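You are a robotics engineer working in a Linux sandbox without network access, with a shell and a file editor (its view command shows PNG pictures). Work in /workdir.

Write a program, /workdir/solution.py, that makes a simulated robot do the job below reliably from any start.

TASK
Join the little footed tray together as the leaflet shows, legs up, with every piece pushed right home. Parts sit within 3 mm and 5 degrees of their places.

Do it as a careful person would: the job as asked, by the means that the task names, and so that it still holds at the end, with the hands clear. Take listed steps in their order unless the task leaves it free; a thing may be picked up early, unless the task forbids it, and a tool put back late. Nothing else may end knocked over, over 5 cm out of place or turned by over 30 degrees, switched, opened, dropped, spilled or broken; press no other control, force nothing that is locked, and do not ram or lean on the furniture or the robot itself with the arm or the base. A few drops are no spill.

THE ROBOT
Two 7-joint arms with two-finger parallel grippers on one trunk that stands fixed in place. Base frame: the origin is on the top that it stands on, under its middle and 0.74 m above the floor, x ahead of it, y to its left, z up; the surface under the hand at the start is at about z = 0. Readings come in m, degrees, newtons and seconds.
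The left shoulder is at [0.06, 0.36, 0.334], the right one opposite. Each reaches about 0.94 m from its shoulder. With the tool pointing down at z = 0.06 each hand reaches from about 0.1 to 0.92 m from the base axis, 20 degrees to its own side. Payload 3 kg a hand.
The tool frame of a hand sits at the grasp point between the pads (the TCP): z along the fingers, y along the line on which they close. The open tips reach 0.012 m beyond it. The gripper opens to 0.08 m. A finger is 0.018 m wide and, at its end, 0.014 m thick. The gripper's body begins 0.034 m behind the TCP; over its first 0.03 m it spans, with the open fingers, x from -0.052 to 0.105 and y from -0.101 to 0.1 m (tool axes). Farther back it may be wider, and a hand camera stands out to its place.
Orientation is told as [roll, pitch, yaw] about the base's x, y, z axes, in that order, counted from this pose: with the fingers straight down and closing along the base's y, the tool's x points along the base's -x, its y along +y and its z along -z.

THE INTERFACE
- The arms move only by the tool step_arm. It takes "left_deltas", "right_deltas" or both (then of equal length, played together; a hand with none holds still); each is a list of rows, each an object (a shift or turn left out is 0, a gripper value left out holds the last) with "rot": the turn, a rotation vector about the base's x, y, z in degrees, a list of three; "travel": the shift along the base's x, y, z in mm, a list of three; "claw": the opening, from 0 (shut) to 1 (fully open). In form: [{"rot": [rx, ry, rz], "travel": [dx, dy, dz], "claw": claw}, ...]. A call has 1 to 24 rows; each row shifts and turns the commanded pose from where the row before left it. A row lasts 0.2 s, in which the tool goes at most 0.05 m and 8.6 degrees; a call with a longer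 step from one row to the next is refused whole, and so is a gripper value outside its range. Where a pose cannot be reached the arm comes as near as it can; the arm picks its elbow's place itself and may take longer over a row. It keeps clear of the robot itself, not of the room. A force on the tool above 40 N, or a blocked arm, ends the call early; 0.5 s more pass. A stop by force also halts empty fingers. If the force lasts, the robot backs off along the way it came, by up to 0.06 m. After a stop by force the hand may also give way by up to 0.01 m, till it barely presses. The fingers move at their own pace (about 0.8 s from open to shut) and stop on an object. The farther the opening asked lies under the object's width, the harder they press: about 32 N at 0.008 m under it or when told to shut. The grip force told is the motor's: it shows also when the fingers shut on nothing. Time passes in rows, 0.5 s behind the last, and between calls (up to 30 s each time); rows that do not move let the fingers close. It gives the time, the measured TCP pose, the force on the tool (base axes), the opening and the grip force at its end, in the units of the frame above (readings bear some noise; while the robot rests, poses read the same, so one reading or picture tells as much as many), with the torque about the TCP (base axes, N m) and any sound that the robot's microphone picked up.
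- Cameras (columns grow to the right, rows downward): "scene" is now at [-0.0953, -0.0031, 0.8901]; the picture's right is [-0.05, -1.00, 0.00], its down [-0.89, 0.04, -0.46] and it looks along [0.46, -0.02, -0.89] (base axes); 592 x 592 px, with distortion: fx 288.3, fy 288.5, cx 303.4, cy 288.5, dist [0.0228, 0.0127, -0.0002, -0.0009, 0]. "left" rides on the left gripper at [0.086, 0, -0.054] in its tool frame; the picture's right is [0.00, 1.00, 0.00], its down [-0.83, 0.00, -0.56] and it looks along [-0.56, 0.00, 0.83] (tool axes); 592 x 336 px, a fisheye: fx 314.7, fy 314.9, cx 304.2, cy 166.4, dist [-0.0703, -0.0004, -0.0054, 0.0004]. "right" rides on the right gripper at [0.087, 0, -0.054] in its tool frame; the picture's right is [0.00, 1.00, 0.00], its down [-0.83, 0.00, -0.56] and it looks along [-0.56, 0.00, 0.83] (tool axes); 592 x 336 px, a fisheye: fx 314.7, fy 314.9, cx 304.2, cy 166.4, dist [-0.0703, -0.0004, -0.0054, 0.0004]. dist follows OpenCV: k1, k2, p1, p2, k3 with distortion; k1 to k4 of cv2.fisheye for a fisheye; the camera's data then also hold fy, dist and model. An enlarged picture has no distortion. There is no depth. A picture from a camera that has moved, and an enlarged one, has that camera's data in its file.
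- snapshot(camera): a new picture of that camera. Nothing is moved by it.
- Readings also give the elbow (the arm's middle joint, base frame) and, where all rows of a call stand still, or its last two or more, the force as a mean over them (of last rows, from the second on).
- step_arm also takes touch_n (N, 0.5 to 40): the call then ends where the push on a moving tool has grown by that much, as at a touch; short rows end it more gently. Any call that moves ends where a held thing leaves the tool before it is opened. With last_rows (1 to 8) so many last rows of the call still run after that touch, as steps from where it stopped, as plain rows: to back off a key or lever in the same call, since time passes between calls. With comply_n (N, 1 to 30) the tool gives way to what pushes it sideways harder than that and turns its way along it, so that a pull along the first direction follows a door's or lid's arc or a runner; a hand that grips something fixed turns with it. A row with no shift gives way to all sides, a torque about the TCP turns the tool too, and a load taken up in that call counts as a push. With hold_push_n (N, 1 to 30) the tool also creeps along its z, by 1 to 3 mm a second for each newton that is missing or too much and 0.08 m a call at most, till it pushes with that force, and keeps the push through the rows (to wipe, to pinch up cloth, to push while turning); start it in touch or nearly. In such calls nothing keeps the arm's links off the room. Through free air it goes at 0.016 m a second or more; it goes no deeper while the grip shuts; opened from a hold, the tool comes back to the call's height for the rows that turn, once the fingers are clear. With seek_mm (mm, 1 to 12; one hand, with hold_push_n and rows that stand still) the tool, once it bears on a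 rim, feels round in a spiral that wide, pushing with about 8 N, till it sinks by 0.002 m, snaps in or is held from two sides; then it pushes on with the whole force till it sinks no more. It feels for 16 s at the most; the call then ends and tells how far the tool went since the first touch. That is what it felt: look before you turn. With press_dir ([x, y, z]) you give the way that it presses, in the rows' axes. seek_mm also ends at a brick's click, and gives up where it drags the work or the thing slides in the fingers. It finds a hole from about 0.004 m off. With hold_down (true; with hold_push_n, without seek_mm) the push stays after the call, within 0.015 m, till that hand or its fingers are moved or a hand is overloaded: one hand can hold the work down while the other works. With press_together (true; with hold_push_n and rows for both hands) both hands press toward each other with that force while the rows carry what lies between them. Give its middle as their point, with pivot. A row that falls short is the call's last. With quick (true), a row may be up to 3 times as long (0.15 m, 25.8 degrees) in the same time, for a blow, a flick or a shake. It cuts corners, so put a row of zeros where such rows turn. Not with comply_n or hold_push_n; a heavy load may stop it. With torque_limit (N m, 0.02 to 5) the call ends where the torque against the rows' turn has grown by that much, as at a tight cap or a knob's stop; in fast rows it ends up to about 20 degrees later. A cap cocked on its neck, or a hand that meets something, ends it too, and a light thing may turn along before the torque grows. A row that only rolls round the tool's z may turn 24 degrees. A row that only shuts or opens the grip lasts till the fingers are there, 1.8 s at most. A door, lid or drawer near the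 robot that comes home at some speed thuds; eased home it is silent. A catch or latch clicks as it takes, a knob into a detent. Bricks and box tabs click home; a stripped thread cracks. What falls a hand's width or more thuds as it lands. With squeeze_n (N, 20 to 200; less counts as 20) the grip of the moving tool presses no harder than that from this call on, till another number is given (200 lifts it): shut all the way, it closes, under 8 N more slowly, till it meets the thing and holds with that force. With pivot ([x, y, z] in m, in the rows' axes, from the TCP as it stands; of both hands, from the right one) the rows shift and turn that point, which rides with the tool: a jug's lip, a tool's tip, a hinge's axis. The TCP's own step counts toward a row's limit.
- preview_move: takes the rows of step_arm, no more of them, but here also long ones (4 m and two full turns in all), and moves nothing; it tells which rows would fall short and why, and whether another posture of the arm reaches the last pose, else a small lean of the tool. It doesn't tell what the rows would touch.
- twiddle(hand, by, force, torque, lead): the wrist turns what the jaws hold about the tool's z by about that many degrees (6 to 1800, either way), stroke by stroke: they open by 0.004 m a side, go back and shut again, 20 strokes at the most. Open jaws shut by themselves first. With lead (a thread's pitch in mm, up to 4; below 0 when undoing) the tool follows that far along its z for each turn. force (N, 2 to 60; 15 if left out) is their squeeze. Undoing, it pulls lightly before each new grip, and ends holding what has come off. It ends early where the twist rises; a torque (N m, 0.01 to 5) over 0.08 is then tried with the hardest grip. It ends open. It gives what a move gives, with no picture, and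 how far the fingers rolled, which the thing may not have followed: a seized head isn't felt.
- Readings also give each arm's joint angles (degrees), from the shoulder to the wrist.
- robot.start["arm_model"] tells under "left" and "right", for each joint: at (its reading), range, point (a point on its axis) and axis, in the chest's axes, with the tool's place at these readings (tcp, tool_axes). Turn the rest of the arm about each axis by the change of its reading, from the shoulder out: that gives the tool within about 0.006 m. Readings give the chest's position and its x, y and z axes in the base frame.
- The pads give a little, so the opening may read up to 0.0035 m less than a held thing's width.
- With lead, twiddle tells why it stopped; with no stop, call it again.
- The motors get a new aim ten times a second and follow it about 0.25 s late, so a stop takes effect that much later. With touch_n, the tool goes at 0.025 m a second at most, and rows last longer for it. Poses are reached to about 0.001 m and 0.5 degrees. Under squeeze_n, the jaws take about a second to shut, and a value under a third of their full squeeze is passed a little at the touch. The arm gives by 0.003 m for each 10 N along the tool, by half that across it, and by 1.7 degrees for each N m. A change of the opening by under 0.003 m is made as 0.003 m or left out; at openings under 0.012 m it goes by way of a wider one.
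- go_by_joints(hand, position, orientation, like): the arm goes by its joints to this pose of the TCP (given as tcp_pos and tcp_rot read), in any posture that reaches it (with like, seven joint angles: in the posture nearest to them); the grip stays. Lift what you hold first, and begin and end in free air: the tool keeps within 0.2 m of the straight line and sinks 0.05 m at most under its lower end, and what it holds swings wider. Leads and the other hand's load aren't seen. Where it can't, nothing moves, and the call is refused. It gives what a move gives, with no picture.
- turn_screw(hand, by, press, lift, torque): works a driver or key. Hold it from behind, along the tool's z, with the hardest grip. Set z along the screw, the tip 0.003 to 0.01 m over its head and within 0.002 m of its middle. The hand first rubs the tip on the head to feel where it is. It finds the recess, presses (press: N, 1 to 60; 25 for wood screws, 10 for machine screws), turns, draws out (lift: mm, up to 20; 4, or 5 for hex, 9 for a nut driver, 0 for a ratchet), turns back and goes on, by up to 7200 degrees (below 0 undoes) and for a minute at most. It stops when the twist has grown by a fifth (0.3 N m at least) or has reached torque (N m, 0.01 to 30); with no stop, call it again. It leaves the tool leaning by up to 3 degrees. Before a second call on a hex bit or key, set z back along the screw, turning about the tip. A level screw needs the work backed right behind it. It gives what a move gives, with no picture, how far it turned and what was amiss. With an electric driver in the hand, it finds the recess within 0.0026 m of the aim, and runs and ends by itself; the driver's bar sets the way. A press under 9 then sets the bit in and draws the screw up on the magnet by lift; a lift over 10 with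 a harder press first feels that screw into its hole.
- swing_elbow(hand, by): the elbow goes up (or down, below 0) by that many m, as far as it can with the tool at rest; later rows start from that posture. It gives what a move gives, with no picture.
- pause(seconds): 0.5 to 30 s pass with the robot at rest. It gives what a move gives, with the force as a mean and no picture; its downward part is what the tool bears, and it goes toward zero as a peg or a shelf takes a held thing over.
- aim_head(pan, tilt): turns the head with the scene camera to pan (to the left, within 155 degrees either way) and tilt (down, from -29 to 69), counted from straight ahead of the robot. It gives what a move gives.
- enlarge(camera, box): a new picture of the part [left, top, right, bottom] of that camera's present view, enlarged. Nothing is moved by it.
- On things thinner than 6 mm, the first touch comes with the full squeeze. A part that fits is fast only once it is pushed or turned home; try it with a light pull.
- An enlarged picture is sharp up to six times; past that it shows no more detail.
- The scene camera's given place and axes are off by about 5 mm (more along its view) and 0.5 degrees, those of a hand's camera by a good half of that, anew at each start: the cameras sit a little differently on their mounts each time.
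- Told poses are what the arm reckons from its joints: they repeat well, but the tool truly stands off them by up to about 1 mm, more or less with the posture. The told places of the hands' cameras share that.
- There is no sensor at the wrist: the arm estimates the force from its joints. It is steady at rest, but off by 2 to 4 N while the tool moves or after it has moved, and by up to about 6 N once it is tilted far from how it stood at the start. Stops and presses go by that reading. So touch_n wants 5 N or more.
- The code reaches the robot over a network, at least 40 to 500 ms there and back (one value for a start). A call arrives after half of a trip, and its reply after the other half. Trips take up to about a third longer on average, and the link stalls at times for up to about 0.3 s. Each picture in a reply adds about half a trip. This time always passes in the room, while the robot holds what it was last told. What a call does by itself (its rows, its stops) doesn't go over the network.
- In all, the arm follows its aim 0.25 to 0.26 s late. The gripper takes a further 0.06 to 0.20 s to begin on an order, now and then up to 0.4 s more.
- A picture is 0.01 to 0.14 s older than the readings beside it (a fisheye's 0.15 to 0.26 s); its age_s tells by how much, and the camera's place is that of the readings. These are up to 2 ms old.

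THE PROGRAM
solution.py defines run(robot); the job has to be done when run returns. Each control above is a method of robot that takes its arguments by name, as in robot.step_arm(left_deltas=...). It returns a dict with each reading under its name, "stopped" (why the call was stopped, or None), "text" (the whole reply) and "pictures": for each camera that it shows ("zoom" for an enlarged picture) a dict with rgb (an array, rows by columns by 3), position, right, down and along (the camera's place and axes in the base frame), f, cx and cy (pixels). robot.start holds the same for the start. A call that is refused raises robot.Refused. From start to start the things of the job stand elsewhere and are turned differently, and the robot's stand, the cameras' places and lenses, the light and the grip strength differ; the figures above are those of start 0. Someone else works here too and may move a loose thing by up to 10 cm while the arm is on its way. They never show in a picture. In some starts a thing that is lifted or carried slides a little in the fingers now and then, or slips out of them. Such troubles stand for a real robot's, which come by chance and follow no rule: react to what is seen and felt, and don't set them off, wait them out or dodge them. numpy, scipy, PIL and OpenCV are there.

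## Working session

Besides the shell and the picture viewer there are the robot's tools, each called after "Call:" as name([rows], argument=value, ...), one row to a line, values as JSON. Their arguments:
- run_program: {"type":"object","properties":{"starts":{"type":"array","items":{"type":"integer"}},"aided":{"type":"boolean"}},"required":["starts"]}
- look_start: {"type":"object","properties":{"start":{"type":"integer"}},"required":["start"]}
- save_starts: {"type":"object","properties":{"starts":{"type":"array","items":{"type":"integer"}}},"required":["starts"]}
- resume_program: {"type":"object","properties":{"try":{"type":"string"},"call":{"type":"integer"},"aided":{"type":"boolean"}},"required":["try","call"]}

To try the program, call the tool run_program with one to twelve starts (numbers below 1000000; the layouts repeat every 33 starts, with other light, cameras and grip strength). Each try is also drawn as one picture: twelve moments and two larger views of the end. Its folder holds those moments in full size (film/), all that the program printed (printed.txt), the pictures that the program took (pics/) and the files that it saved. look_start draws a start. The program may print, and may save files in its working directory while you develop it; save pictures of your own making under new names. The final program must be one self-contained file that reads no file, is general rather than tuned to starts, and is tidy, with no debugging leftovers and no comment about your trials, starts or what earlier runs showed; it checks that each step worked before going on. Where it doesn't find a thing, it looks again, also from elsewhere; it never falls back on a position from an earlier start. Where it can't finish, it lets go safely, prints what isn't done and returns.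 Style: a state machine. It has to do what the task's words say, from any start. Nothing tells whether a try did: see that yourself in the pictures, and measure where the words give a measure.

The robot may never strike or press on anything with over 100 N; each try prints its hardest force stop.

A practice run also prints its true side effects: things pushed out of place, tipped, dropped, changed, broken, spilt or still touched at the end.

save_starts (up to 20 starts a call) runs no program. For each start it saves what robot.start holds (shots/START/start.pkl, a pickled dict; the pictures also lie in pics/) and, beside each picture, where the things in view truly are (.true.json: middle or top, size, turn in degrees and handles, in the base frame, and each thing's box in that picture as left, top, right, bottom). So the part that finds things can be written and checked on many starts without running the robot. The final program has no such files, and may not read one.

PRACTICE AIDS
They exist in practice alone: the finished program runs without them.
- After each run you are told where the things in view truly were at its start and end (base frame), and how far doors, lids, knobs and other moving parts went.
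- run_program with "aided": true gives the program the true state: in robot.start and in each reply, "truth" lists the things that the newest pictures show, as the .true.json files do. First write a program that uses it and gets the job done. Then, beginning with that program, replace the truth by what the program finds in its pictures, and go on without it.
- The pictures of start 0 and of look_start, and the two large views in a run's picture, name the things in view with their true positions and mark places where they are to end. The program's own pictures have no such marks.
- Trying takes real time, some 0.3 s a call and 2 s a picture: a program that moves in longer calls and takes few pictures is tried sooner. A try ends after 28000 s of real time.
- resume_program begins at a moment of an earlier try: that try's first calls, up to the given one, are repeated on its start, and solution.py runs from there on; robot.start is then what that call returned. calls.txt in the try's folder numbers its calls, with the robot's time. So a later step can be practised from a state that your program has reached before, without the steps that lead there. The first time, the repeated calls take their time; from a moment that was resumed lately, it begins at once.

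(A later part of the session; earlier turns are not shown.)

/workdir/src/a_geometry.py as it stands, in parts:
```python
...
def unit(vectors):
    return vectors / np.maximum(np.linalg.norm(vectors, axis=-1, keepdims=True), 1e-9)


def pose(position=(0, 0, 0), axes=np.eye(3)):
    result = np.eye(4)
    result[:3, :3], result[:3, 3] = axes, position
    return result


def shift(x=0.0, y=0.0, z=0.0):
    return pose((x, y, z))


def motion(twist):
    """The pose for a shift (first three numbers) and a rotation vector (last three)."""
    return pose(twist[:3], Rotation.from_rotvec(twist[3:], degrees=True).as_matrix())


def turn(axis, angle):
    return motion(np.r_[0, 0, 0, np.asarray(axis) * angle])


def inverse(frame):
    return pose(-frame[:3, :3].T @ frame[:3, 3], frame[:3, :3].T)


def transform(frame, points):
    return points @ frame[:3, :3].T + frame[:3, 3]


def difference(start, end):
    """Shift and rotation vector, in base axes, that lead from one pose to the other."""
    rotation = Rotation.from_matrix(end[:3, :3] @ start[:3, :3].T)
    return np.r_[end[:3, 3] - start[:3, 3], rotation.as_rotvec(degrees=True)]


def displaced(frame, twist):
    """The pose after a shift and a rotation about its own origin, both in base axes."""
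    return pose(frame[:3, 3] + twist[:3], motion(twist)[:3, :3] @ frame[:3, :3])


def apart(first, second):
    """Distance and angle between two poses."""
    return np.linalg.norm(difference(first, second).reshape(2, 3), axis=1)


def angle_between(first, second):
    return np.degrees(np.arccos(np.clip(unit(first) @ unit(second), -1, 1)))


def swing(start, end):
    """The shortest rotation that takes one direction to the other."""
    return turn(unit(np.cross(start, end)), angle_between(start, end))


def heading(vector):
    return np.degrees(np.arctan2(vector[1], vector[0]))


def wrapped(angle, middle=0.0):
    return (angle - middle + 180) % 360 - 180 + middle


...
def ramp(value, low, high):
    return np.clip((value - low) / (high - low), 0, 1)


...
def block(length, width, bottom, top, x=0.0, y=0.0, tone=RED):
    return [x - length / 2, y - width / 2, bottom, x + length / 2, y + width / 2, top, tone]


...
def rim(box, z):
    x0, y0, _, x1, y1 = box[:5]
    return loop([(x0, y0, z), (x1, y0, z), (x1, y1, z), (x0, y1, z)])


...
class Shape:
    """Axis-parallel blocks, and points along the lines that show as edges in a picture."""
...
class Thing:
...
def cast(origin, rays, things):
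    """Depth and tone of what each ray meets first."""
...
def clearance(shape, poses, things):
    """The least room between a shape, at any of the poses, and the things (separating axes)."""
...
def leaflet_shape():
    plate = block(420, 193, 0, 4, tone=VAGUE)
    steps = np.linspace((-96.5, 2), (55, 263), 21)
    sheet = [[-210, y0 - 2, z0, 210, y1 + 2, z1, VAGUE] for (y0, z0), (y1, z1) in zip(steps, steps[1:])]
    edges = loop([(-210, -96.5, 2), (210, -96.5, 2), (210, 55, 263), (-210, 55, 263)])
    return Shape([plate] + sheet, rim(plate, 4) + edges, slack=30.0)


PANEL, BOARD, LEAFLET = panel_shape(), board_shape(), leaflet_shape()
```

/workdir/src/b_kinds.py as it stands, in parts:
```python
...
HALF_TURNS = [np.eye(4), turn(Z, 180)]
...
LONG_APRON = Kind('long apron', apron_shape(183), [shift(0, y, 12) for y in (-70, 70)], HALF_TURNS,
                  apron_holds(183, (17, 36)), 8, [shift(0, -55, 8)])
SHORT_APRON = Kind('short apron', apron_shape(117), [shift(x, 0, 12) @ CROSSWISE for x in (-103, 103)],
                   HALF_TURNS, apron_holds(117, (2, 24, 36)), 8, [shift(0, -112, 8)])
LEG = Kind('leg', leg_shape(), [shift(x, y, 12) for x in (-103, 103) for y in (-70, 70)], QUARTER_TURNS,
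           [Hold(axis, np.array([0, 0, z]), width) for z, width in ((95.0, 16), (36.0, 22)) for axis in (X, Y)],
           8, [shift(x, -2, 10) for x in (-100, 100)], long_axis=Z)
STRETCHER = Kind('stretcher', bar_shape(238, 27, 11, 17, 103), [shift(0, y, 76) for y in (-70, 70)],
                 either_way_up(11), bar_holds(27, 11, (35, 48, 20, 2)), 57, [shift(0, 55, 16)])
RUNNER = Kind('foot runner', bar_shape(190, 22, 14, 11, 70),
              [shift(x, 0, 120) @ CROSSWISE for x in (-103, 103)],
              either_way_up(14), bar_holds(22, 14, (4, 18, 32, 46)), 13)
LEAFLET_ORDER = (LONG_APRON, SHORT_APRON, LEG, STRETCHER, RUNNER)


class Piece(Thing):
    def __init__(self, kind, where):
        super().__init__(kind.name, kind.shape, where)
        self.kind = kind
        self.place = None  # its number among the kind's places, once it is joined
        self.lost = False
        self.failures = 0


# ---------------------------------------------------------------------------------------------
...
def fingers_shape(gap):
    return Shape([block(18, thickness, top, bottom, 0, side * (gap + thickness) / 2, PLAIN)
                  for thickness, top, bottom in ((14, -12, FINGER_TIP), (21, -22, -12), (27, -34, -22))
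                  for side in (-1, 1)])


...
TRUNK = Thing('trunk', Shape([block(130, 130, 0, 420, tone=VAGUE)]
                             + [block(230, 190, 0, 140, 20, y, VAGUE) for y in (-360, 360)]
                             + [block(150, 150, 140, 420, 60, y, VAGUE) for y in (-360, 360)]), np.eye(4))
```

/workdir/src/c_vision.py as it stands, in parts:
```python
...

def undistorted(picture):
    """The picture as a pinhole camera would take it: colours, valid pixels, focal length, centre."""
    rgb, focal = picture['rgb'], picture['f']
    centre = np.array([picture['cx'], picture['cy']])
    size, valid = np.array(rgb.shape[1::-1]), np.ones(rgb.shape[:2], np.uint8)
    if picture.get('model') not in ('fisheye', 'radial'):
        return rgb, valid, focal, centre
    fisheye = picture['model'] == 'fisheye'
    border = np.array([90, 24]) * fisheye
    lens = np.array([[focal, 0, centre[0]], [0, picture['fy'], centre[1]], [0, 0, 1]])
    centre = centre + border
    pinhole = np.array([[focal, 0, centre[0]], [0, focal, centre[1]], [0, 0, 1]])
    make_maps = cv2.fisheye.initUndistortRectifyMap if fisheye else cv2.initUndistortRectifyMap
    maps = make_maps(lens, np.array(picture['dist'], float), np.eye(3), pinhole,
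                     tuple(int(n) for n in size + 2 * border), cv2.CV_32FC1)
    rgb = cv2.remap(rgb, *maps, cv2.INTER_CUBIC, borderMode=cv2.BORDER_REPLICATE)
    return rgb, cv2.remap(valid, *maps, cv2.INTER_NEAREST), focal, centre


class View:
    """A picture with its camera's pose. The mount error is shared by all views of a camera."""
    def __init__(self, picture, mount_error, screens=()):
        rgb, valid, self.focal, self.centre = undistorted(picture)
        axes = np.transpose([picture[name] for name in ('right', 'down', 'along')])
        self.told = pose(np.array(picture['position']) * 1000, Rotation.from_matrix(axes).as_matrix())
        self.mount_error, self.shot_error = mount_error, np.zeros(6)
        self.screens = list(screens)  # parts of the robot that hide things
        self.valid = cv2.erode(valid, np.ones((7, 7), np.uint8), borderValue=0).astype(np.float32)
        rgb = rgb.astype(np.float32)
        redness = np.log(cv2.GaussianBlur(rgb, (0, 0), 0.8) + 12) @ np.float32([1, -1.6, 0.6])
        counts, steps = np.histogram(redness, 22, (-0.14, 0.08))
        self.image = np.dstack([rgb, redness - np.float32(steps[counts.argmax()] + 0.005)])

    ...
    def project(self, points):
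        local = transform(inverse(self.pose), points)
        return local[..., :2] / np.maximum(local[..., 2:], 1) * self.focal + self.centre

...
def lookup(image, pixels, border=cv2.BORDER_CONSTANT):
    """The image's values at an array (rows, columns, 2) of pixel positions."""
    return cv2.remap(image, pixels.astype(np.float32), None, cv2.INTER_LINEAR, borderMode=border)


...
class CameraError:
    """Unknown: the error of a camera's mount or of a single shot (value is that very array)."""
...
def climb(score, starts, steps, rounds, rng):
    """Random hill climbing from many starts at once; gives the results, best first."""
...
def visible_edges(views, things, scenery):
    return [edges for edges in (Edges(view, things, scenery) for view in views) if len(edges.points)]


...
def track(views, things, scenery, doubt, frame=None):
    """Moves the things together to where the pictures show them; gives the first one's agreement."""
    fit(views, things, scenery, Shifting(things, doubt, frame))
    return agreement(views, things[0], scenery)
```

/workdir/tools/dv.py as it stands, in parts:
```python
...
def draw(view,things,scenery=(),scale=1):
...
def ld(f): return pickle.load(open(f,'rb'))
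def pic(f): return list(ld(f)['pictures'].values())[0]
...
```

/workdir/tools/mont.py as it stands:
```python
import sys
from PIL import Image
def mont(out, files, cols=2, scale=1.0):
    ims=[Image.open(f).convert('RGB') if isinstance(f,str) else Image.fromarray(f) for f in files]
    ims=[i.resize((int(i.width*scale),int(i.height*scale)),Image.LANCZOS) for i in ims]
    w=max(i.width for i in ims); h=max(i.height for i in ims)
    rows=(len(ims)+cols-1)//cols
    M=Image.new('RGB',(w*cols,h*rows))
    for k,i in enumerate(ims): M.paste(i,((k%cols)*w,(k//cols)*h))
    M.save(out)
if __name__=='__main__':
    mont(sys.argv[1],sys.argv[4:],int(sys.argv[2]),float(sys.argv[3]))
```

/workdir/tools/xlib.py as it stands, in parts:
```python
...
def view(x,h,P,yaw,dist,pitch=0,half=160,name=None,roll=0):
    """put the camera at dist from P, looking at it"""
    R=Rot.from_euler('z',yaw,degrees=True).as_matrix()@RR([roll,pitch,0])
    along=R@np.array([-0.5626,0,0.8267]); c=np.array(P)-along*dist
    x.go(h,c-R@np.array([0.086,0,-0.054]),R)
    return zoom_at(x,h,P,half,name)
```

View /workdir/view/a.png

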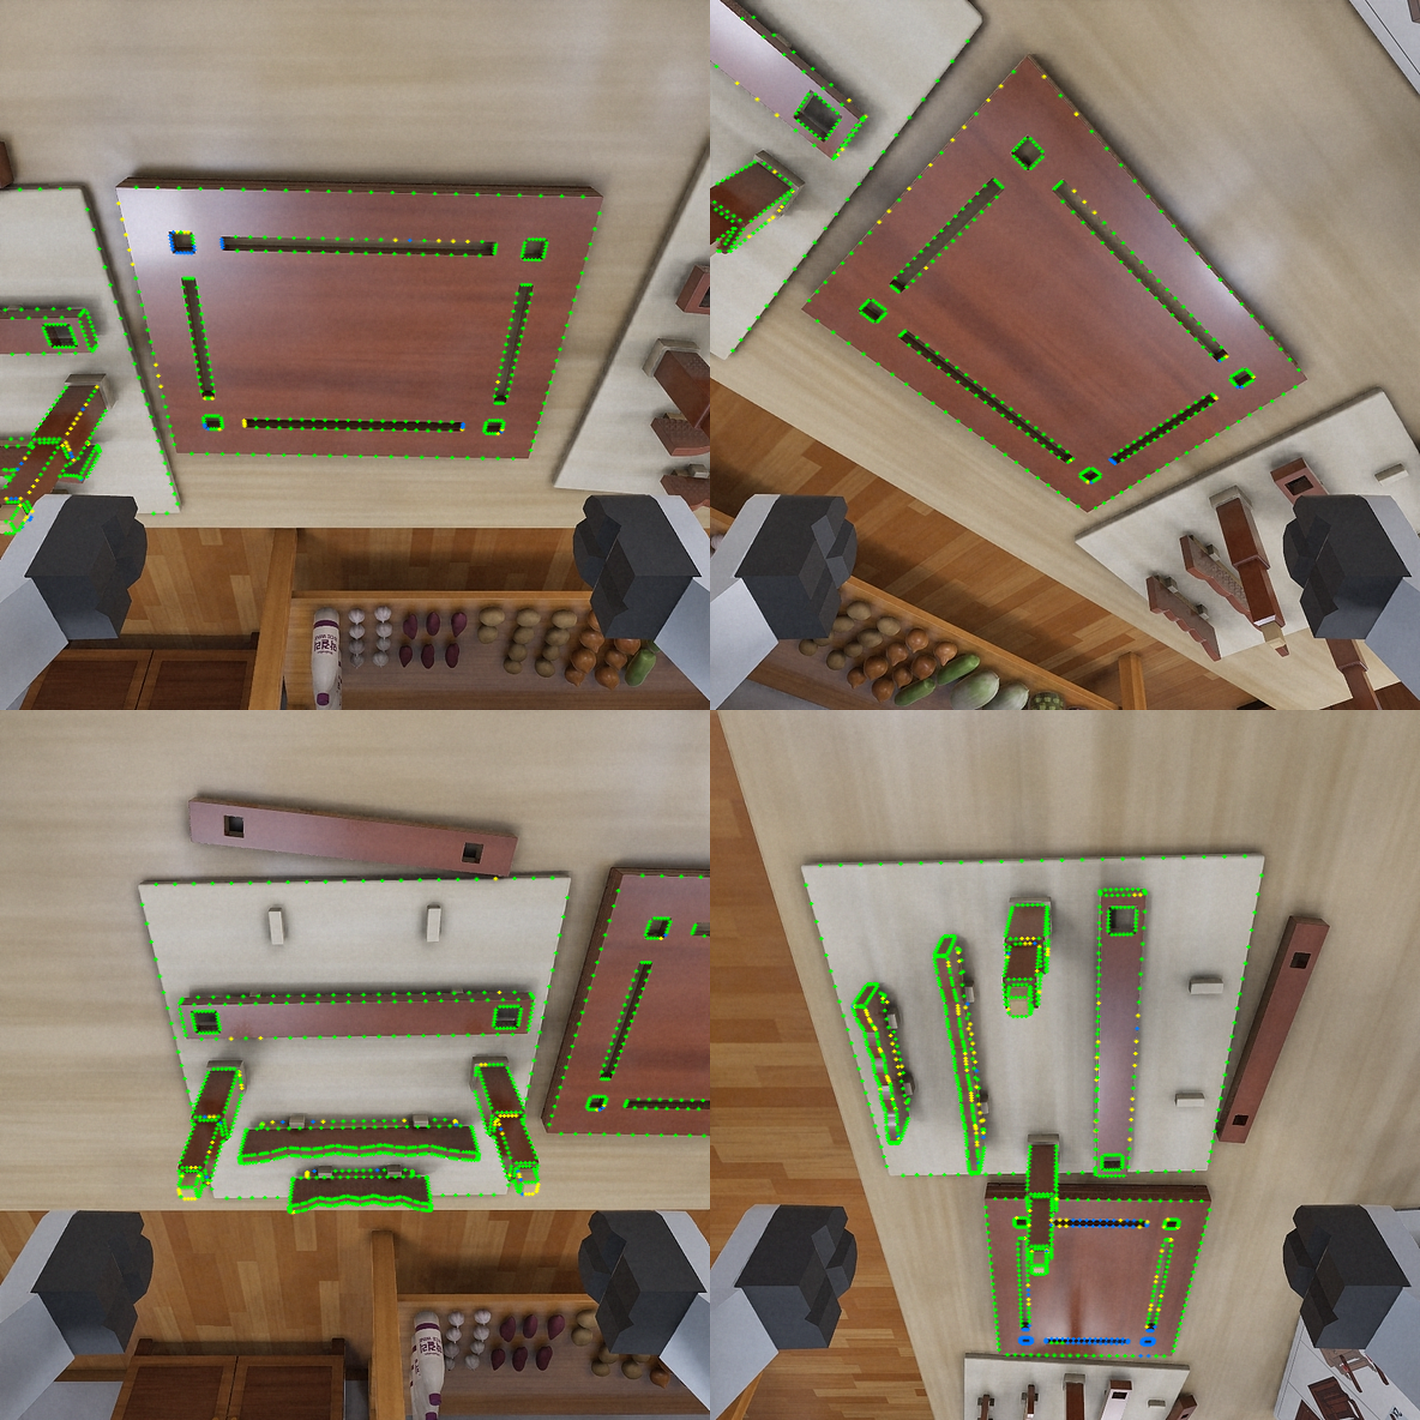

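```bash
cd /workdir && cat > src/d_hunt.py <<'EOF'


# ---------------------------------------------------------------------------------------------
# Finding a thing whose pose is not known
# ---------------------------------------------------------------------------------------------

STANDING_DOUBT = np.array([6, 6, 1.0, 0.2, 0.2, 2])  # of a thing that stands flat on the table
LOOSE_DOUBT = np.array([3, 3, 3, 5, 2.5, 2])  # of a piece that lies anyhow; x runs along the piece


class Clues:
    """What a view shows beyond the known things: red patches, and edges with their directions."""

    def __init__(self, view, known):
        self.view = view
        height, width = view.valid.shape
        pixels = np.stack(np.meshgrid(np.arange(0, width, 2), np.arange(0, height, 2)), -1) + 0.5
        rays, eye = view.rays(pixels.reshape(-1, 2)), view.pose[:3, 3]

        def mask(flags):
            coarse = cv2.dilate(flags.reshape(pixels.shape[:2]).astype(np.float32), np.ones((3, 3)))
            return cv2.resize(coarse, (width, height))

        unhidden = view.valid * (1 - mask(np.isfinite(cast(eye, rays, view.screens)[0])))
        colour = (2 * ramp(view.image[..., 3], 0.05, 0.2) - 1) * (1 - mask(cast(eye, rays, known)[1] > PLAIN))
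        rgb = cv2.GaussianBlur(view.image[..., :3], (0, 0), 1.0)
        across, down = (np.gradient(rgb, axis=axis) / (rgb.mean(2, keepdims=True) + 40) for axis in (1, 0))
        xx, yy, xy = (across * across).sum(2), (down * down).sum(2), (across * down).sum(2)
        lines = np.dstack([yy - xx, -2 * xy]) / (xx + yy + 0.04 ** 2)[..., None]
        novel = np.ones_like(unhidden)
        for edges in visible_edges([view], known, []) if known else []:
            for pixel, along in zip(edges.pixels, edges.along):
                cv2.line(novel, *(tuple(int(n) for n in pixel + side * along) for side in (-9, 9)), 0.0, 5)
        self.map = cv2.GaussianBlur(np.dstack([colour, lines * novel[..., None]]).astype(np.float32)
                                    * unhidden[..., None], (0, 0), 1.5)

    def edge_samples(self, count, red, rng):
        """Pairs of rays through random edge pixels and their neighbours along the edge."""
        weights = np.linalg.norm(self.map[..., 1:], axis=2) ** 3 + 1e-9
        if red:
            weights *= 0.05 + (cv2.dilate(self.map[..., 0], np.ones((7, 7))) > 0.5)
        rows, columns = np.unravel_index(rng.choice(weights.size, count, p=weights.ravel() / weights.sum()),
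                                         weights.shape)
        angles = np.arctan2(self.map[rows, columns, 2], self.map[rows, columns, 1]) / 2
        pixels = np.c_[columns, rows]
        return self.view.rays(pixels), self.view.rays(pixels + np.c_[np.cos(angles), np.sin(angles)])

    def support(self, inner, starts, ends):
        """Evidence for each of many poses, given its inner points and short bits of its edges."""
        pixels = self.view.project(starts)
        along = unit(self.view.project(ends) - pixels)
        lines = lookup(self.map, pixels)
        score = 1.5 * (lines[..., 1] * (2 * along[..., 0] ** 2 - 1)
                       + lines[..., 2] * 2 * along[..., 0] * along[..., 1]).mean(1)
        return score + lookup(self.map, self.view.project(inner))[..., 0].mean(1) if inner.size else score


def red_points(shape, count, rng):
    volumes = (shape.high - shape.low).prod(1) * (shape.tones == RED)
    if not volumes.any():
        return np.zeros((0, 3))
    chosen = rng.choice(len(volumes), count, p=volumes / volumes.sum())
    return rng.uniform(shape.low[chosen], shape.high[chosen])


def guesses(views, thing, known, centre, radius, count=8):
    """Likely poses of a thing within a radius of a point. Pieces may lie anyhow, others stand flat."""
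    rng, shape, loose = np.random.default_rng(0), thing.shape, isinstance(thing, Piece)
    clues = [Clues(view, known) for view in views]
    model = lengthwise(thing)
    chosen = rng.choice(len(shape.points), 90)
    inner, corners, starts, ends = (
        transform(inverse(model), points) for points in
        (red_points(shape, 50, rng), shape.corners, shape.points[chosen], (shape.points + shape.tangents)[chosen]))

    def placed(states, points):
        axes = Rotation.from_euler('xyz', states[:, 3:], degrees=True).as_matrix()
        return (points @ axes.transpose(0, 2, 1) + states[:, None, :3]).astype(np.float32)

    def score(states):
        sets = [placed(states, points) for points in (inner, starts, ends)]
        sunk = np.maximum(-placed(states, corners)[..., 2].min(1) - 2, 0)
        return np.mean([clue.support(*sets) for clue in clues], 0) - 0.1 * sunk

    seeds = []
    for clue in clues:
        number = 60000 // len(clues)
        states, eye = np.zeros((number, 6)), clue.view.pose[:3, 3]
        if loose:
            anyhow = rng.random((3, number)) < 0.35
            states[:, 3] = 90 * rng.integers(4, size=number) + anyhow[0] * rng.uniform(-45, 45, number)
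            states[:, 4] = anyhow[1] * rng.normal(0, 12, number)
            if thing.kind.long_axis is Z:
                states[:, 4] += rng.choice([0, 0, -90, 90], number)
            states[:, 2] = np.where(anyhow[2], rng.exponential(30, number), rng.choice([0, 8, 16, 20], number))
        states[:, 2] -= placed(states * [0, 0, 0, 1, 1, 1], corners)[..., 2].min(1)
        pick = rng.integers(len(starts), size=number)
        tilts = Rotation.from_euler('xyz', states[:, 3:], degrees=True)
        spot, tangent = tilts.apply(starts[pick]), tilts.apply((ends - starts)[pick])
        hit, beside = (eye + rays * ((states[:, 2] + spot[:, 2] - eye[2]) / np.minimum(rays[:, 2], -0.05))[:, None]
                       for rays in clue.edge_samples(number, inner.size > 0, rng))
        states[:, 5] = heading((beside - hit).T) - heading(tangent.T) + rng.choice([0, 180], number)
        states[:, :2] = (hit - Rotation.from_euler('z', states[:, 5:], degrees=True).apply(spot))[:, :2]
        seeds.append(states[np.linalg.norm(states[:, :2] - centre[:2], axis=1) < radius])
    seeds = rng.permutation(np.concatenate(seeds))[:15000]
    if not len(seeds):
        return []
    steps = np.array([6, 6, 4, 10, 3, 3]) if loose else np.array([10, 10, 0, 0, 0, 3])
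    found = []
    for state in climb(score, seeds[np.argsort(-score(seeds))[:120]], steps, 14, rng):
        where = pose(state[:3], Rotation.from_euler('xyz', state[3:], degrees=True).as_matrix()) @ inverse(model)
        if len(found) < count and not any(coincide(thing, where, other) for other in found):
            found.append(where)
    return found


def lengthwise(thing):
    """The frame, in the thing's own, that lies at its middle with x along its length."""
    return shift(*thing.shape.middle) @ swing(X, thing.kind.long_axis if isinstance(thing, Piece) else X)


def coincide(thing, first, second, distance=8.0, angle=10.0):
    """Whether two poses of a thing look alike, given its symmetry."""
    symmetries = thing.kind.symmetries if isinstance(thing, Piece) else HALF_TURNS[:1 + (thing.shape is PANEL)]
    middle = shift(*thing.shape.middle)
    return any((apart(first @ spin @ middle, second @ middle) < (distance, angle)).all() for spin in symmetries)


def hunt(views, thing, known, centre, radius):
    """Puts the thing at the best pose that the views offer and gives its agreement with them."""
    best, best_pose = 0.0, thing.pose
    for where in guesses(views, thing, known, centre, radius):
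        thing.pose = where
        if isinstance(thing, Piece):
            quality = track(views, [thing], known, LOOSE_DOUBT, where @ lengthwise(thing))
        else:
            quality = track(views, [thing], known, STANDING_DOUBT)
        if quality > best and clearance(thing.shape, thing.pose, known) > -5:
            best, best_pose = quality, thing.pose
    thing.pose = best_pose
    return best
EOF
python - <<'EOF'
import re
s=open('/workdir/src/b_kinds.py').read()
s=s.replace('''LEAFLET_ORDER = (LONG_APRON, SHORT_APRON, LEG, STRETCHER, RUNNER)
''','''LEAFLET_ORDER = (LONG_APRON, SHORT_APRON, LEG, STRETCHER, RUNNER)


def loaded_board_shape():
    """A board with the pieces that have a stand on it."""
    loads = [(kind.shape, where[:3, 3]) for kind in LEAFLET_ORDER for where in kind.shelf] + [(BOARD, np.zeros(3))]
    return Shape(np.concatenate([shape.blocks + np.r_[offset, offset, 0] for shape, offset in loads]),
                 np.concatenate([shape.lines + offset for shape, offset in loads]), slack=2.0)


LOADED_BOARD = loaded_board_shape()
''')
open('/workdir/src/b_kinds.py','w').write(s)
EOF
cat > t2.py <<'EOF'
exec(open('/workdir/tools/dv.py').read())
ims=[]
for s in map(int,sys.argv[1:]):
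    st=ld('shots/%d/start.pkl'%s); tr=json.load(open('shots/%d/pics/000_scene.true.json'%s))['things']
    v=View(st['pictures']['scene'],np.zeros(6),[TRUNK]); known=[]; out=[]
    t=time.time()
    for name,shape,key in (('panel',PANEL,'panel'),('leaflet',LEAFLET,'leaflet'),('board',LOADED_BOARD,'board'),('board',LOADED_BOARD,'board')):
        th=Thing(name,shape,np.eye(4)); q=hunt([v],th,known,np.array([300,0,0]),750); known.append(th)
        T=[x for x in tr if key in x['name']]
        e=min([(np.linalg.norm(np.array(x['centre'][:2])*1000-th.pose[:2,3]),wrapped(heading(th.pose[:3,0])-x['yaw'])) for x in T]+[(999,0)])
        out.append('%s q%.2f e%.0f/%.0f'%(name[0],q,e[0],e[1]))
    print(s,out,round(time.time()-t,1),flush=True)
    ims.append(draw(v,known))
mont('view/a.png',ims[:6],3,1)
EOF
python t2.py 0 3 10 14 15 24
```

```text
0 ['p q0.52 e6/0', 'l q0.68 e6/0', 'b q0.69 e5/1', 'b q0.69 e9/-0'] 4.6
3 ['p q0.64 e16/-0', 'l q0.50 e504/97', 'b q0.73 e17/-0', 'b q0.73 e16/1'] 4.4
10 ['p q0.60 e6/-0', 'l q0.72 e999/0', 'b q0.77 e7/0', 'b q0.73 e5/0'] 4.3
14 ['p q0.65 e18/0', 'l q0.69 e14/0', 'b q0.71 e607/-1', 'b q0.00 e777/-50'] 4.4
15 ['p q0.62 e7/-179', 'l q0.55 e607/-12', 'b q0.73 e8/0', 'b q0.71 e9/1'] 4.8
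24 ['p q0.53 e5/0', 'l q0.73 e999/0', 'b q0.68 e5/0', 'b q0.21 e545/101'] 4.2
```

View /workdir/view/a.png

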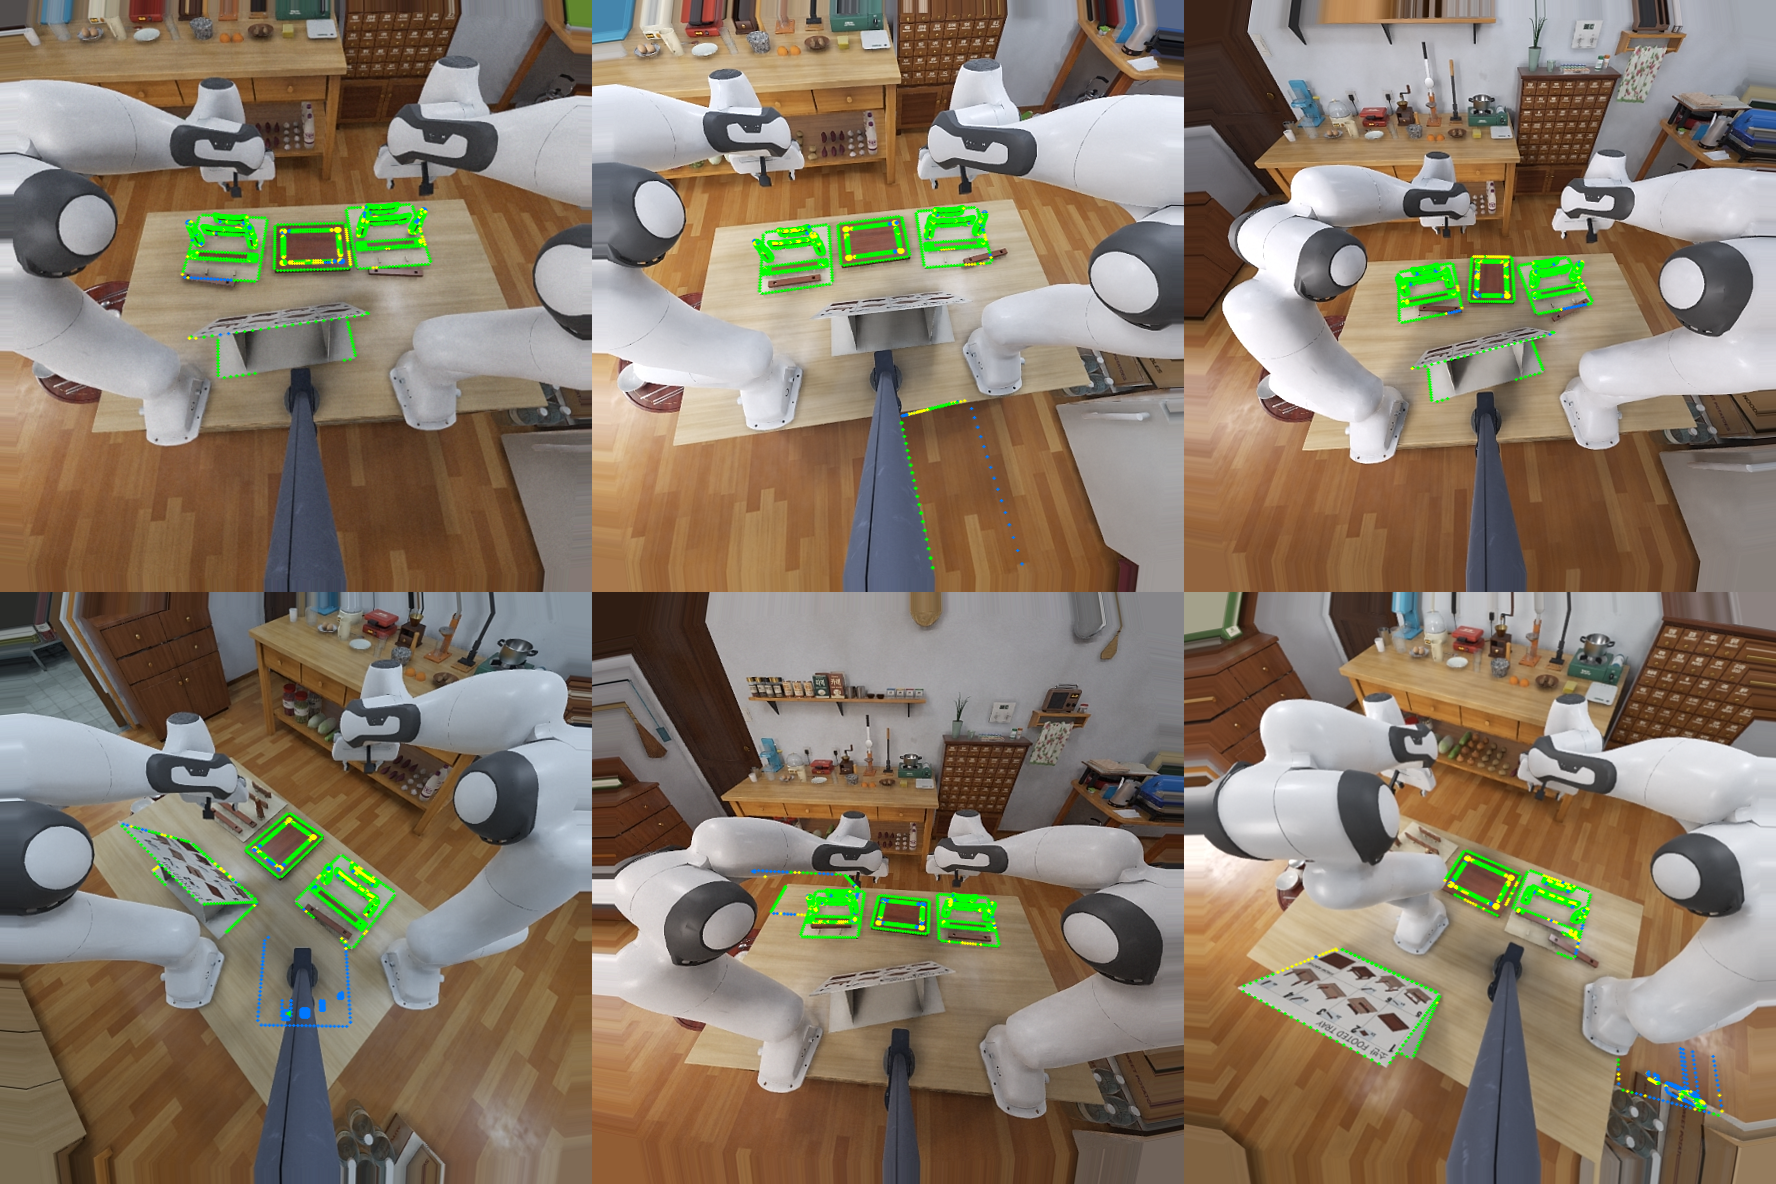

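```bash
cd /workdir && cat > t3.py <<'EOF'
exec(open('/workdir/tools/dv.py').read())
ims=[]
th=Thing('l',LEAFLET,shift(192,46)@turn(Z,95))
for n in ('l0','l1','l2','l3','l4','l9'):
    v=View(pic('runs/012_start0/%s.pkl'%n),np.zeros(6)); fit([v],[th],[],CameraError(v.shot_error,MOUNT_DOUBT)); ims.append(draw(v,[th]))
mont('view/a.png',ims,3,0.8)
EOF
python t3.py
```

```text
(no output)
```

View /workdir/view/a.png

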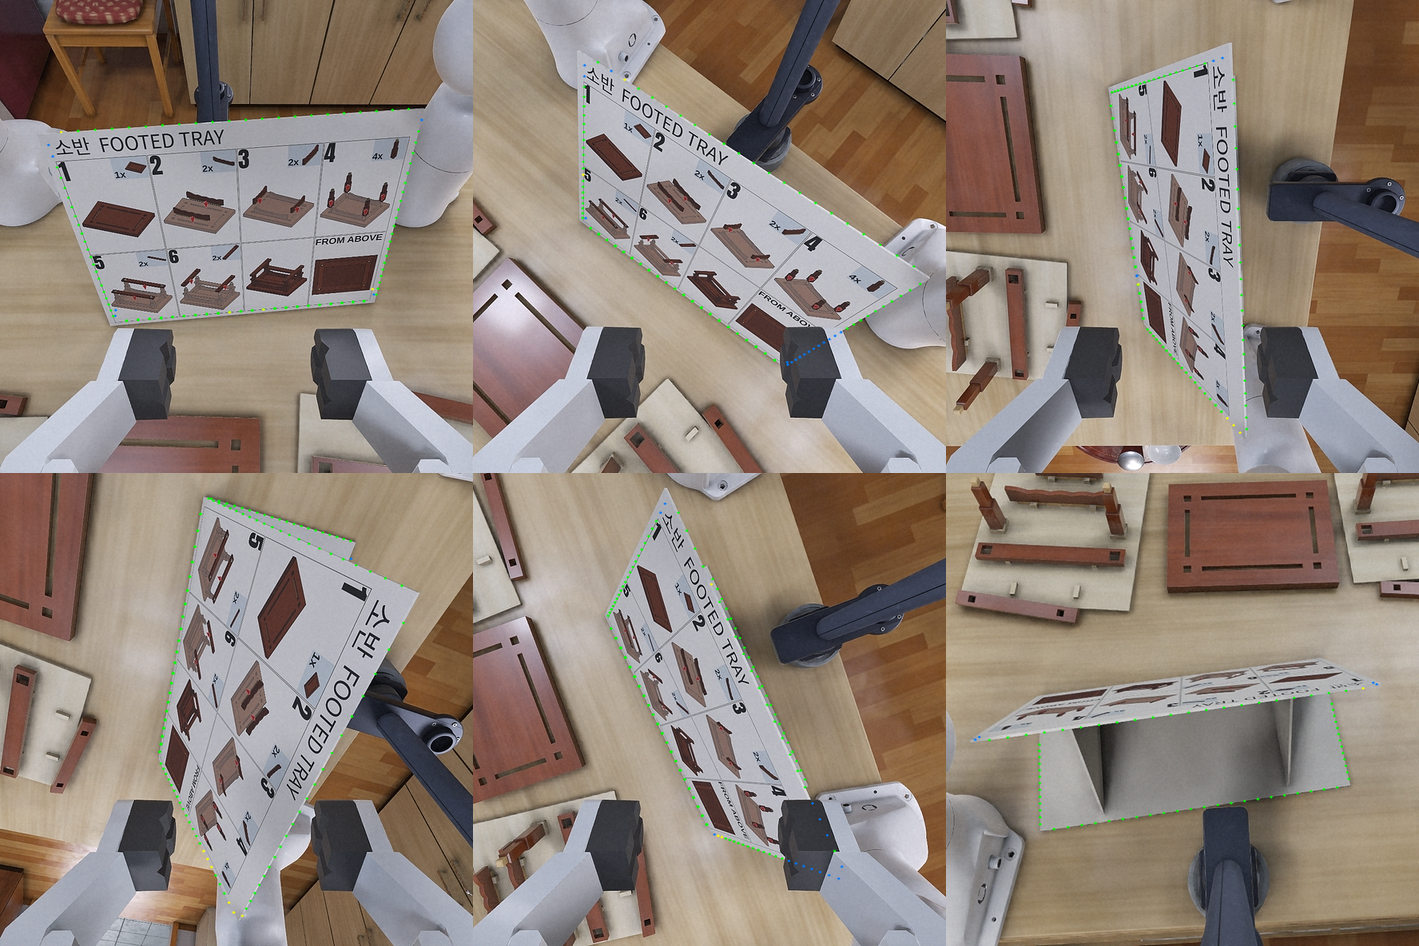

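```bash
cd /workdir && python - <<'EOF'
s=open('/workdir/src/a_geometry.py').read()
s=s.replace('''    return Shape([plate] + sheet, rim(plate, 4) + edges, slack=30.0)
''','''    edges += [((-210, 96.5, 4), (210, 96.5, 4))] + [((x, -20, 4), (x, 96.5, 4)) for x in (-210, 210)]
    edges += [((x, 90, 4), (x, 50, 130)) for x in (-126, 126)]
    return Shape([plate] + sheet, edges, slack=400.0)
''')
open('/workdir/src/a_geometry.py','w').write(s)
EOF
cat > t3.py <<'EOF'
exec(open('/workdir/tools/dv.py').read())
ims=[]
th=Thing('l',LEAFLET,shift(192,46)@turn(Z,95))
v=View(pic('runs/012_start0/l9.pkl'),np.zeros(6)); fit([v],[th],[],CameraError(v.shot_error,MOUNT_DOUBT)); ims.append(draw(v,[th]))
for s in (14,21):
    st=ld('shots/%d/start.pkl'%s); tr=[x for x in json.load(open('shots/%d/pics/000_scene.true.json'%s))['things'] if 'leaflet' in x['name']][0]
    th=Thing('l',LEAFLET,shift(*np.array(tr['centre'][:2])*1000)@turn(Z,tr['yaw']))
    v=View(st['pictures']['scene'],np.zeros(6)); fit([v],[th],[],CameraError(v.shot_error,MOUNT_DOUBT)); ims.append(draw(v,[th],scale=3)[550:1142,300:892])
mont('view/a.png',ims,3,1)
EOF
python t3.py
```

```text
(no output)
```

View /workdir/view/a.png

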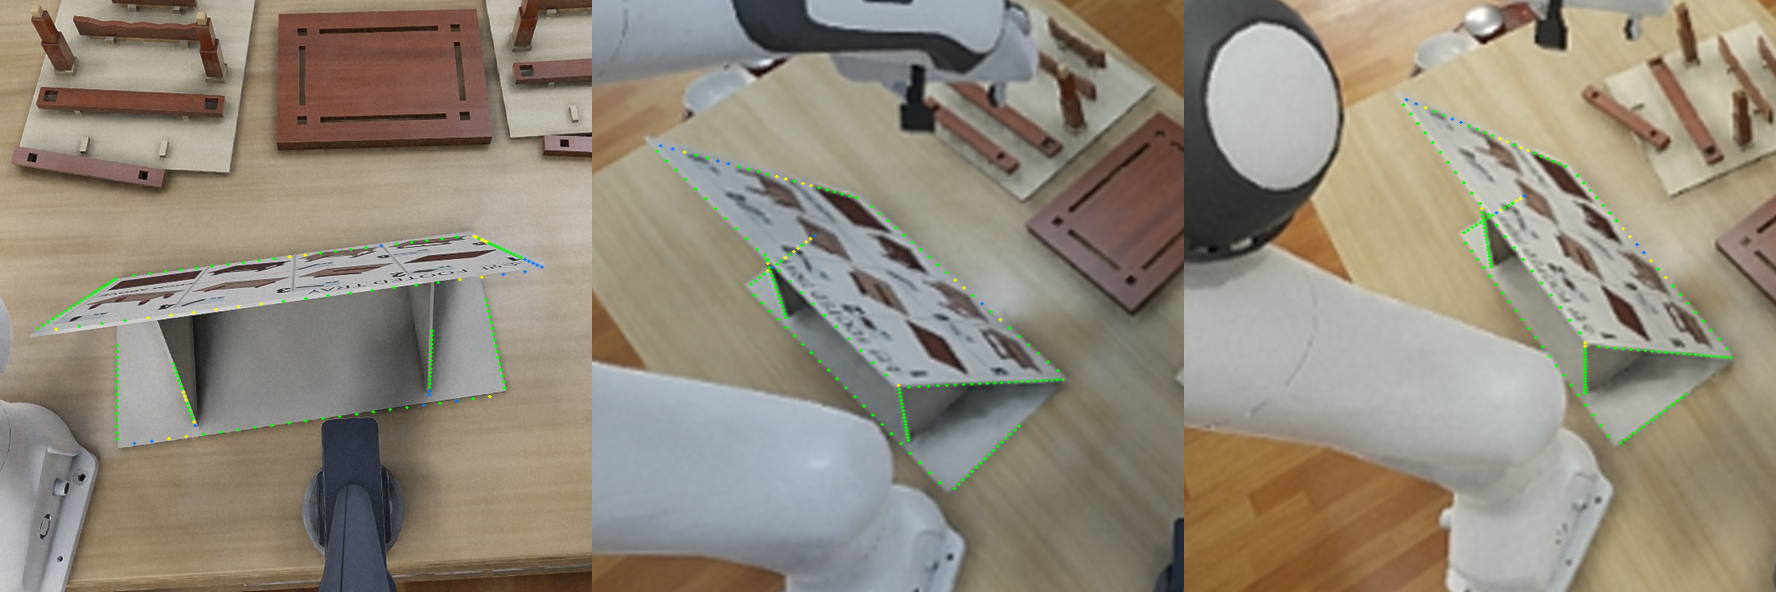

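```bash
cd /workdir && cat > src/e_arm.py <<'EOF'


# ---------------------------------------------------------------------------------------------
# The arms and cameras
# ---------------------------------------------------------------------------------------------

MAX_ROWS = 24
FAST, CARRY, GUARDED = 42.0, 30.0, 12.0  # mm for each row
PARK_HEIGHT = 420.0
STICTION = np.array([0.55, 0.55, 0.55, 0.35, 0.35, 0.35])  # how far a free tool may rest off its aim


class Trouble(Exception):
    """A step did not work out."""


def limb(start, end, thickness):
    length = np.linalg.norm(end - start)
    return Thing('arm', Shape([block(thickness, thickness, -50, length + 50, tone=VAGUE)]),
                 shift(*start) @ swing(Z, end - start))


def line_between(start, end, step):
    """Poses along the straight way, at most a step and 8 degrees apart."""
    distance, angle = apart(start, end)
    count = int(max(distance / step, angle / 8)) + 1
    return [displaced(start, difference(start, end) * (k + 1) / count) for k in range(count)]


def rows_through(start, poses):
    steps = [difference(first, second) for first, second in zip([start] + poses, poses)]
    return [{'travel': step[:3].tolist(), 'rot': step[3:].tolist()} for step in steps]


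class Arm:
    def __init__(self, rig, side):
        start = rig.robot.start
        self.rig, self.side, self.sign = rig, side, 1 if side == 'left' else -1
        self.shoulder = np.add(start['chest position'], start['arm_model'][side]['point'][0]) * 1000
        self.mount_error = np.zeros(6)
        self.held = self.grip = None  # the piece in the fingers and its pose in the tool frame
        self.read(start)
        self.aim = self.pose
        self.home = self.from_polar([430, 58 * self.sign, PARK_HEIGHT, 0, 0, 0])

    def read(self, reply):
        axes = Rotation.from_euler('xyz', reply[f'{self.side}_tcp_rot'], degrees=True).as_matrix()
        self.pose = pose(np.array(reply[f'{self.side}_tcp_pos']) * 1000, axes) @ TOOL_DOWN
        self.elbow = np.array(reply[f'{self.side}_elbow']) * 1000
        self.gap = reply[f'{self.side}_finger_gap'] * 1000
        self.force = np.array(reply[f'{self.side}_force'])
        if self.held:
            self.held.pose = self.pose @ self.grip

    def take(self, piece):
        self.held, self.grip = piece, inverse(self.pose) @ piece.pose

    # What the arm can reach, and the room it takes.

    def wrist_frame(self, tool):
        """The tool frame turned about its z so that x points to the shoulder."""
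        inward = unit(np.cross(np.cross(tool[:3, 2], self.shoulder - tool[:3, 3]), tool[:3, 2]))
        return pose(tool[:3, 3], np.c_[inward, np.cross(tool[:3, 2], inward), tool[:3, 2]])

    def strain(self, tool):
        """0 for a comfortable tool pose; about 1 where the arm comes to its limits."""
        wrist = self.wrist_frame(tool)
        stretch = np.linalg.norm(transform(wrist, np.array([88, 0, -207])) - self.shoulder)
        twist = wrapped(-heading(tool[:3, 0] @ wrist[:3, :3]) + 45 * self.sign)
        nearness = np.linalg.norm((tool[:3, 3] - self.shoulder)[:2])
        excess = [(stretch - 600) / 105, (340 - stretch) / 120, (abs(twist) - 125) / 33, (380 - nearness) / 170,
                  angle_between(tool[:3, 2], -Z) / 100]
        return float((np.maximum(excess, 0) ** 2).sum())

    def room(self, tools, gap, things):
        """The least room around the fingers, and around the rest of the hand, at the tool poses."""
        return (clearance(fingers_shape(round(gap)), tools, things),
                min(clearance(PALM, tools, things), clearance(WRIST, [self.wrist_frame(t) for t in tools], things)))

    def fingers(self):
        return Thing('fingers', fingers_shape(round(self.gap)), self.pose)

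    def body(self):
        wrist = self.wrist_frame(self.pose)
        return [self.fingers(), Thing('palm', PALM, self.pose), Thing('wrist', WRIST, wrist),
                limb(self.shoulder, self.elbow, 140),
                limb(self.elbow, transform(wrist, np.array([88, 0, -207])), 130)]

    # Ways. Long ones go round the shoulder, which keeps the last joint within its range.

    def polar(self, tool):
        """Radius, bearing and height of the tool, its lean (two numbers) and its twist."""
        offset = tool[:3, 3] - self.shoulder
        local = turn(Z, -heading(offset)) @ tool @ TOOL_DOWN
        lean = swing(Z, local[:3, 2])
        twist = wrapped(heading(lean[:3, :3].T @ local[:3, 0]), -45 * self.sign)
        return np.r_[np.linalg.norm(offset[:2]), heading(offset), tool[2, 3], difference(np.eye(4), lean)[3:5], twist]

    def from_polar(self, values):
        radius, bearing, height, lean_x, lean_y, twist = values
        return (shift(*self.shoulder[:2]) @ turn(Z, bearing) @ shift(radius, 0, height)
                @ motion(np.array([0, 0, 0, lean_x, lean_y, 0])) @ turn(Z, twist) @ TOOL_DOWN)

    def way(self, start, stops, step):
        poses = []
        for end in stops:
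            if (apart(start, end) < (170, 15)).all():
                poses += line_between(start, end, step)
            else:
                first, last = self.polar(start), self.polar(end)
                change = last - first
                length = np.linalg.norm([change[0], np.radians(change[1]) * max(first[0], last[0]), change[2]])
                angle = abs(change[1] + change[5]) + np.linalg.norm(change[3:5])
                for share in np.linspace(0, 1, int(max(length / step, angle / 7.8)) + 2)[1:]:
                    poses += line_between(poses[-1] if poses else start, self.from_polar(first + change * share), 49)
            start = end
        return poses

    def reaches(self, stops):
        """Asks the robot whether the arm can go through these poses from where it stands."""
        poses, start = [], self.aim
        for end in stops:
            fine = self.way(start, [end], FAST)
            poses, start = poses + fine[::-max(6, len(fine) // 4)][::-1], end
        try:
            reply = self.rig.robot.preview_move(**{f'{self.side}_deltas': rows_through(self.aim, poses)})
        except self.rig.robot.Refused:
            return False
        return 'fall short' not in reply['text']

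    # Moving.

    def play(self, poses, opening=None, pressing=False, **options):
        """Sends the tool through the poses; gives the reason if it was stopped, else None."""
        for first in range(0, len(poses), MAX_ROWS):
            part, start = poses[first:first + MAX_ROWS], self.aim
            rows = rows_through(start, part)
            if opening is not None:
                rows[0]['claw'] = float(np.clip(opening / FULL_OPENING, 0, 1))
            stopped = self.rig.call('step_arm', **{f'{self.side}_deltas': rows}, **options)['stopped']
            self.aim = part[-1]
            if stopped:
                self.aim = min(line_between(start, part[-1], 0.2), key=lambda p: apart(p, self.pose).sum())
            if stopped or not pressing:
                self.aim = displaced(self.pose, np.clip(difference(self.pose, self.aim), -STICTION, STICTION))
            if stopped:
                return stopped
        return None

    def go(self, stops, opening=None):
        """A move through free air that ends at rest."""
        for _ in range(2):
            poses = self.way(self.aim, stops, CARRY if self.held else FAST)
            stopped = self.play(poses + poses[-1:] * 2, opening)
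            if stopped:
                raise Trouble(f'the {self.side} arm was stopped: {stopped}')
            if (apart(self.pose, stops[-1]) < (2.0, 1.2)).all():
                return
            stops = stops[-1:]
        raise Trouble(f'the {self.side} arm fell short')

    def feel(self, goal, step=GUARDED, force=8.0, opening=None):
        """A slow straight move that ends at a touch; tells whether it was stopped."""
        return self.play(line_between(self.aim, goal, step), opening, touch_n=force) is not None

    def set_opening(self, opening):
        self.play([self.aim] * 2, opening)


class Rig:
    """The robot's controls, with both arms' readings kept up to date."""

    def __init__(self, robot):
        self.robot = robot
        self.arms = [Arm(self, side) for side in ('left', 'right')]
        self.scene_error = np.zeros(6)
        self.lenses = dict(robot.start['pictures'])
        self.scene_pose = camera_pose(self.lenses['scene'])

    def call(self, control, **arguments):
        try:
            reply = getattr(self.robot, control)(**arguments)
        except self.robot.Refused as refusal:
            raise Trouble(f'{control} was refused: {refusal}') from refusal
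        if 'left_tcp_pos' in reply:
            for arm in self.arms:
                arm.read(reply)
        return reply

    def other(self, arm):
        return self.arms[arm is self.arms[0]]

    def picture(self, camera, box=None):
        if box is None:
            return self.call('snapshot', camera=camera)['pictures'][camera]
        return self.call('enlarge', camera=camera, box=[int(n) for n in box])['pictures']['zoom']

    def hand_view(self, arm, enlarged=False):
        height, width = self.lenses[arm.side]['rgb'].shape[:2]
        box = [(width - height) / 2, 0, (width + height) / 2, height] if enlarged else None
        return View(self.picture(arm.side, box), arm.mount_error, [arm.fingers(), TRUNK] + self.other(arm).body())

    def scene_view(self, point=None, radius=200.0):
        """The scene camera's whole picture, or the part around a point."""
        box, lens = None, self.lenses['scene']
        if point is not None:
            local, size = transform(inverse(self.scene_pose), point), lens['rgb'].shape[0]
            half = np.clip(lens['f'] * radius / local[2], size / 12, size / 2)
            middle = np.clip(local[:2] / local[2] * lens['f'] + (lens['cx'], lens['cy']), half, size - half)
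            box = np.r_[middle - half, middle + half]
        return View(self.picture('scene', box), self.scene_error,
                    [TRUNK] + [part for arm in self.arms for part in arm.body()])
EOF
python - <<'EOF'
s=open('/workdir/src/c_vision.py').read()
s=s.replace('''        axes = np.transpose([picture[name] for name in ('right', 'down', 'along')])
        self.told = pose(np.array(picture['position']) * 1000, Rotation.from_matrix(axes).as_matrix())
''','''        self.told = camera_pose(picture)
''')
s=s.replace('''def undistorted(picture):''','''def camera_pose(picture):
    axes = np.transpose([picture[name] for name in ('right', 'down', 'along')])
    return pose(np.array(picture['position']) * 1000, Rotation.from_matrix(axes).as_matrix())


def undistorted(picture):''')
open('/workdir/src/c_vision.py','w').write(s)
EOF
cat > collect.py <<'EOF'

import pickle
def run(robot):
    rig=Rig(robot); log=[]
    orig=rig.picture
    def picture(camera,box=None):
        p=orig(camera,box); log.append(dict(camera=camera,box=box,picture=p,arms=[(a.pose,a.gap,a.elbow) for a in rig.arms])); return p
    rig.picture=picture
    for a in rig.arms:
        up=a.aim.copy(); up[2,3]=PARK_HEIGHT
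        a.go([up,a.home])
    rig.scene_view()
    truth=robot.start['truth']
    def find(k): return [shift(*np.array(t['centre'][:2])*1000)@turn(Z,t['yaw']) for t in truth if k in t['name']]
    panel=find('panel')[0]
    rig.scene_view(panel[:3,3],480)
    leaf=[Thing('l',LEAFLET,T) for T in find('leaflet')]
    for B in find('board'):
        P=transform(B,np.array([0,35,10.]))
        rig.scene_view(P,210)
        a=min(rig.arms,key=lambda a:np.linalg.norm(a.shoulder-P))
        c=[]
        for yaw in range(0,360,15):
            R=turn(Z,yaw)@TOOL_DOWN; T=pose(P-R[:3,:3]@(HAND_CAMERA+420*HAND_CAMERA_AXIS),R[:3,:3])
            if a.strain(T)<0.6 and min(a.room([T],80,leaf+[TRUNK]))>25: c.append(T)
        c.sort(key=lambda T:a.polar(T)[5])
        print(a.side,[int(a.polar(T)[5]) for T in c])
        for T in ([c[0],c[len(c)//2],c[-1]] if c else []):
            hi=[x.copy() for x in (a.aim,T)]
            for x in hi: x[2,3]=max(x[2,3],310)
            ok=a.reaches(hi+[T]); print(ok,round(a.strain(T),2),a.polar(T).round())
            if ok: a.go(hi+[T]); rig.hand_view(a,True)
        up=a.aim.copy(); up[2,3]=max(up[2,3],310)
        a.go([up,a.home])
    pickle.dump(dict(log=log,truth=truth,start={k:v for k,v in robot.start.items() if k!='pictures'}),open('survey.pkl','wb'))
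EOF
cat src/[a-e]_*.py collect.py > solution.py && python -c "import solution"
```

```text
(no output)
```

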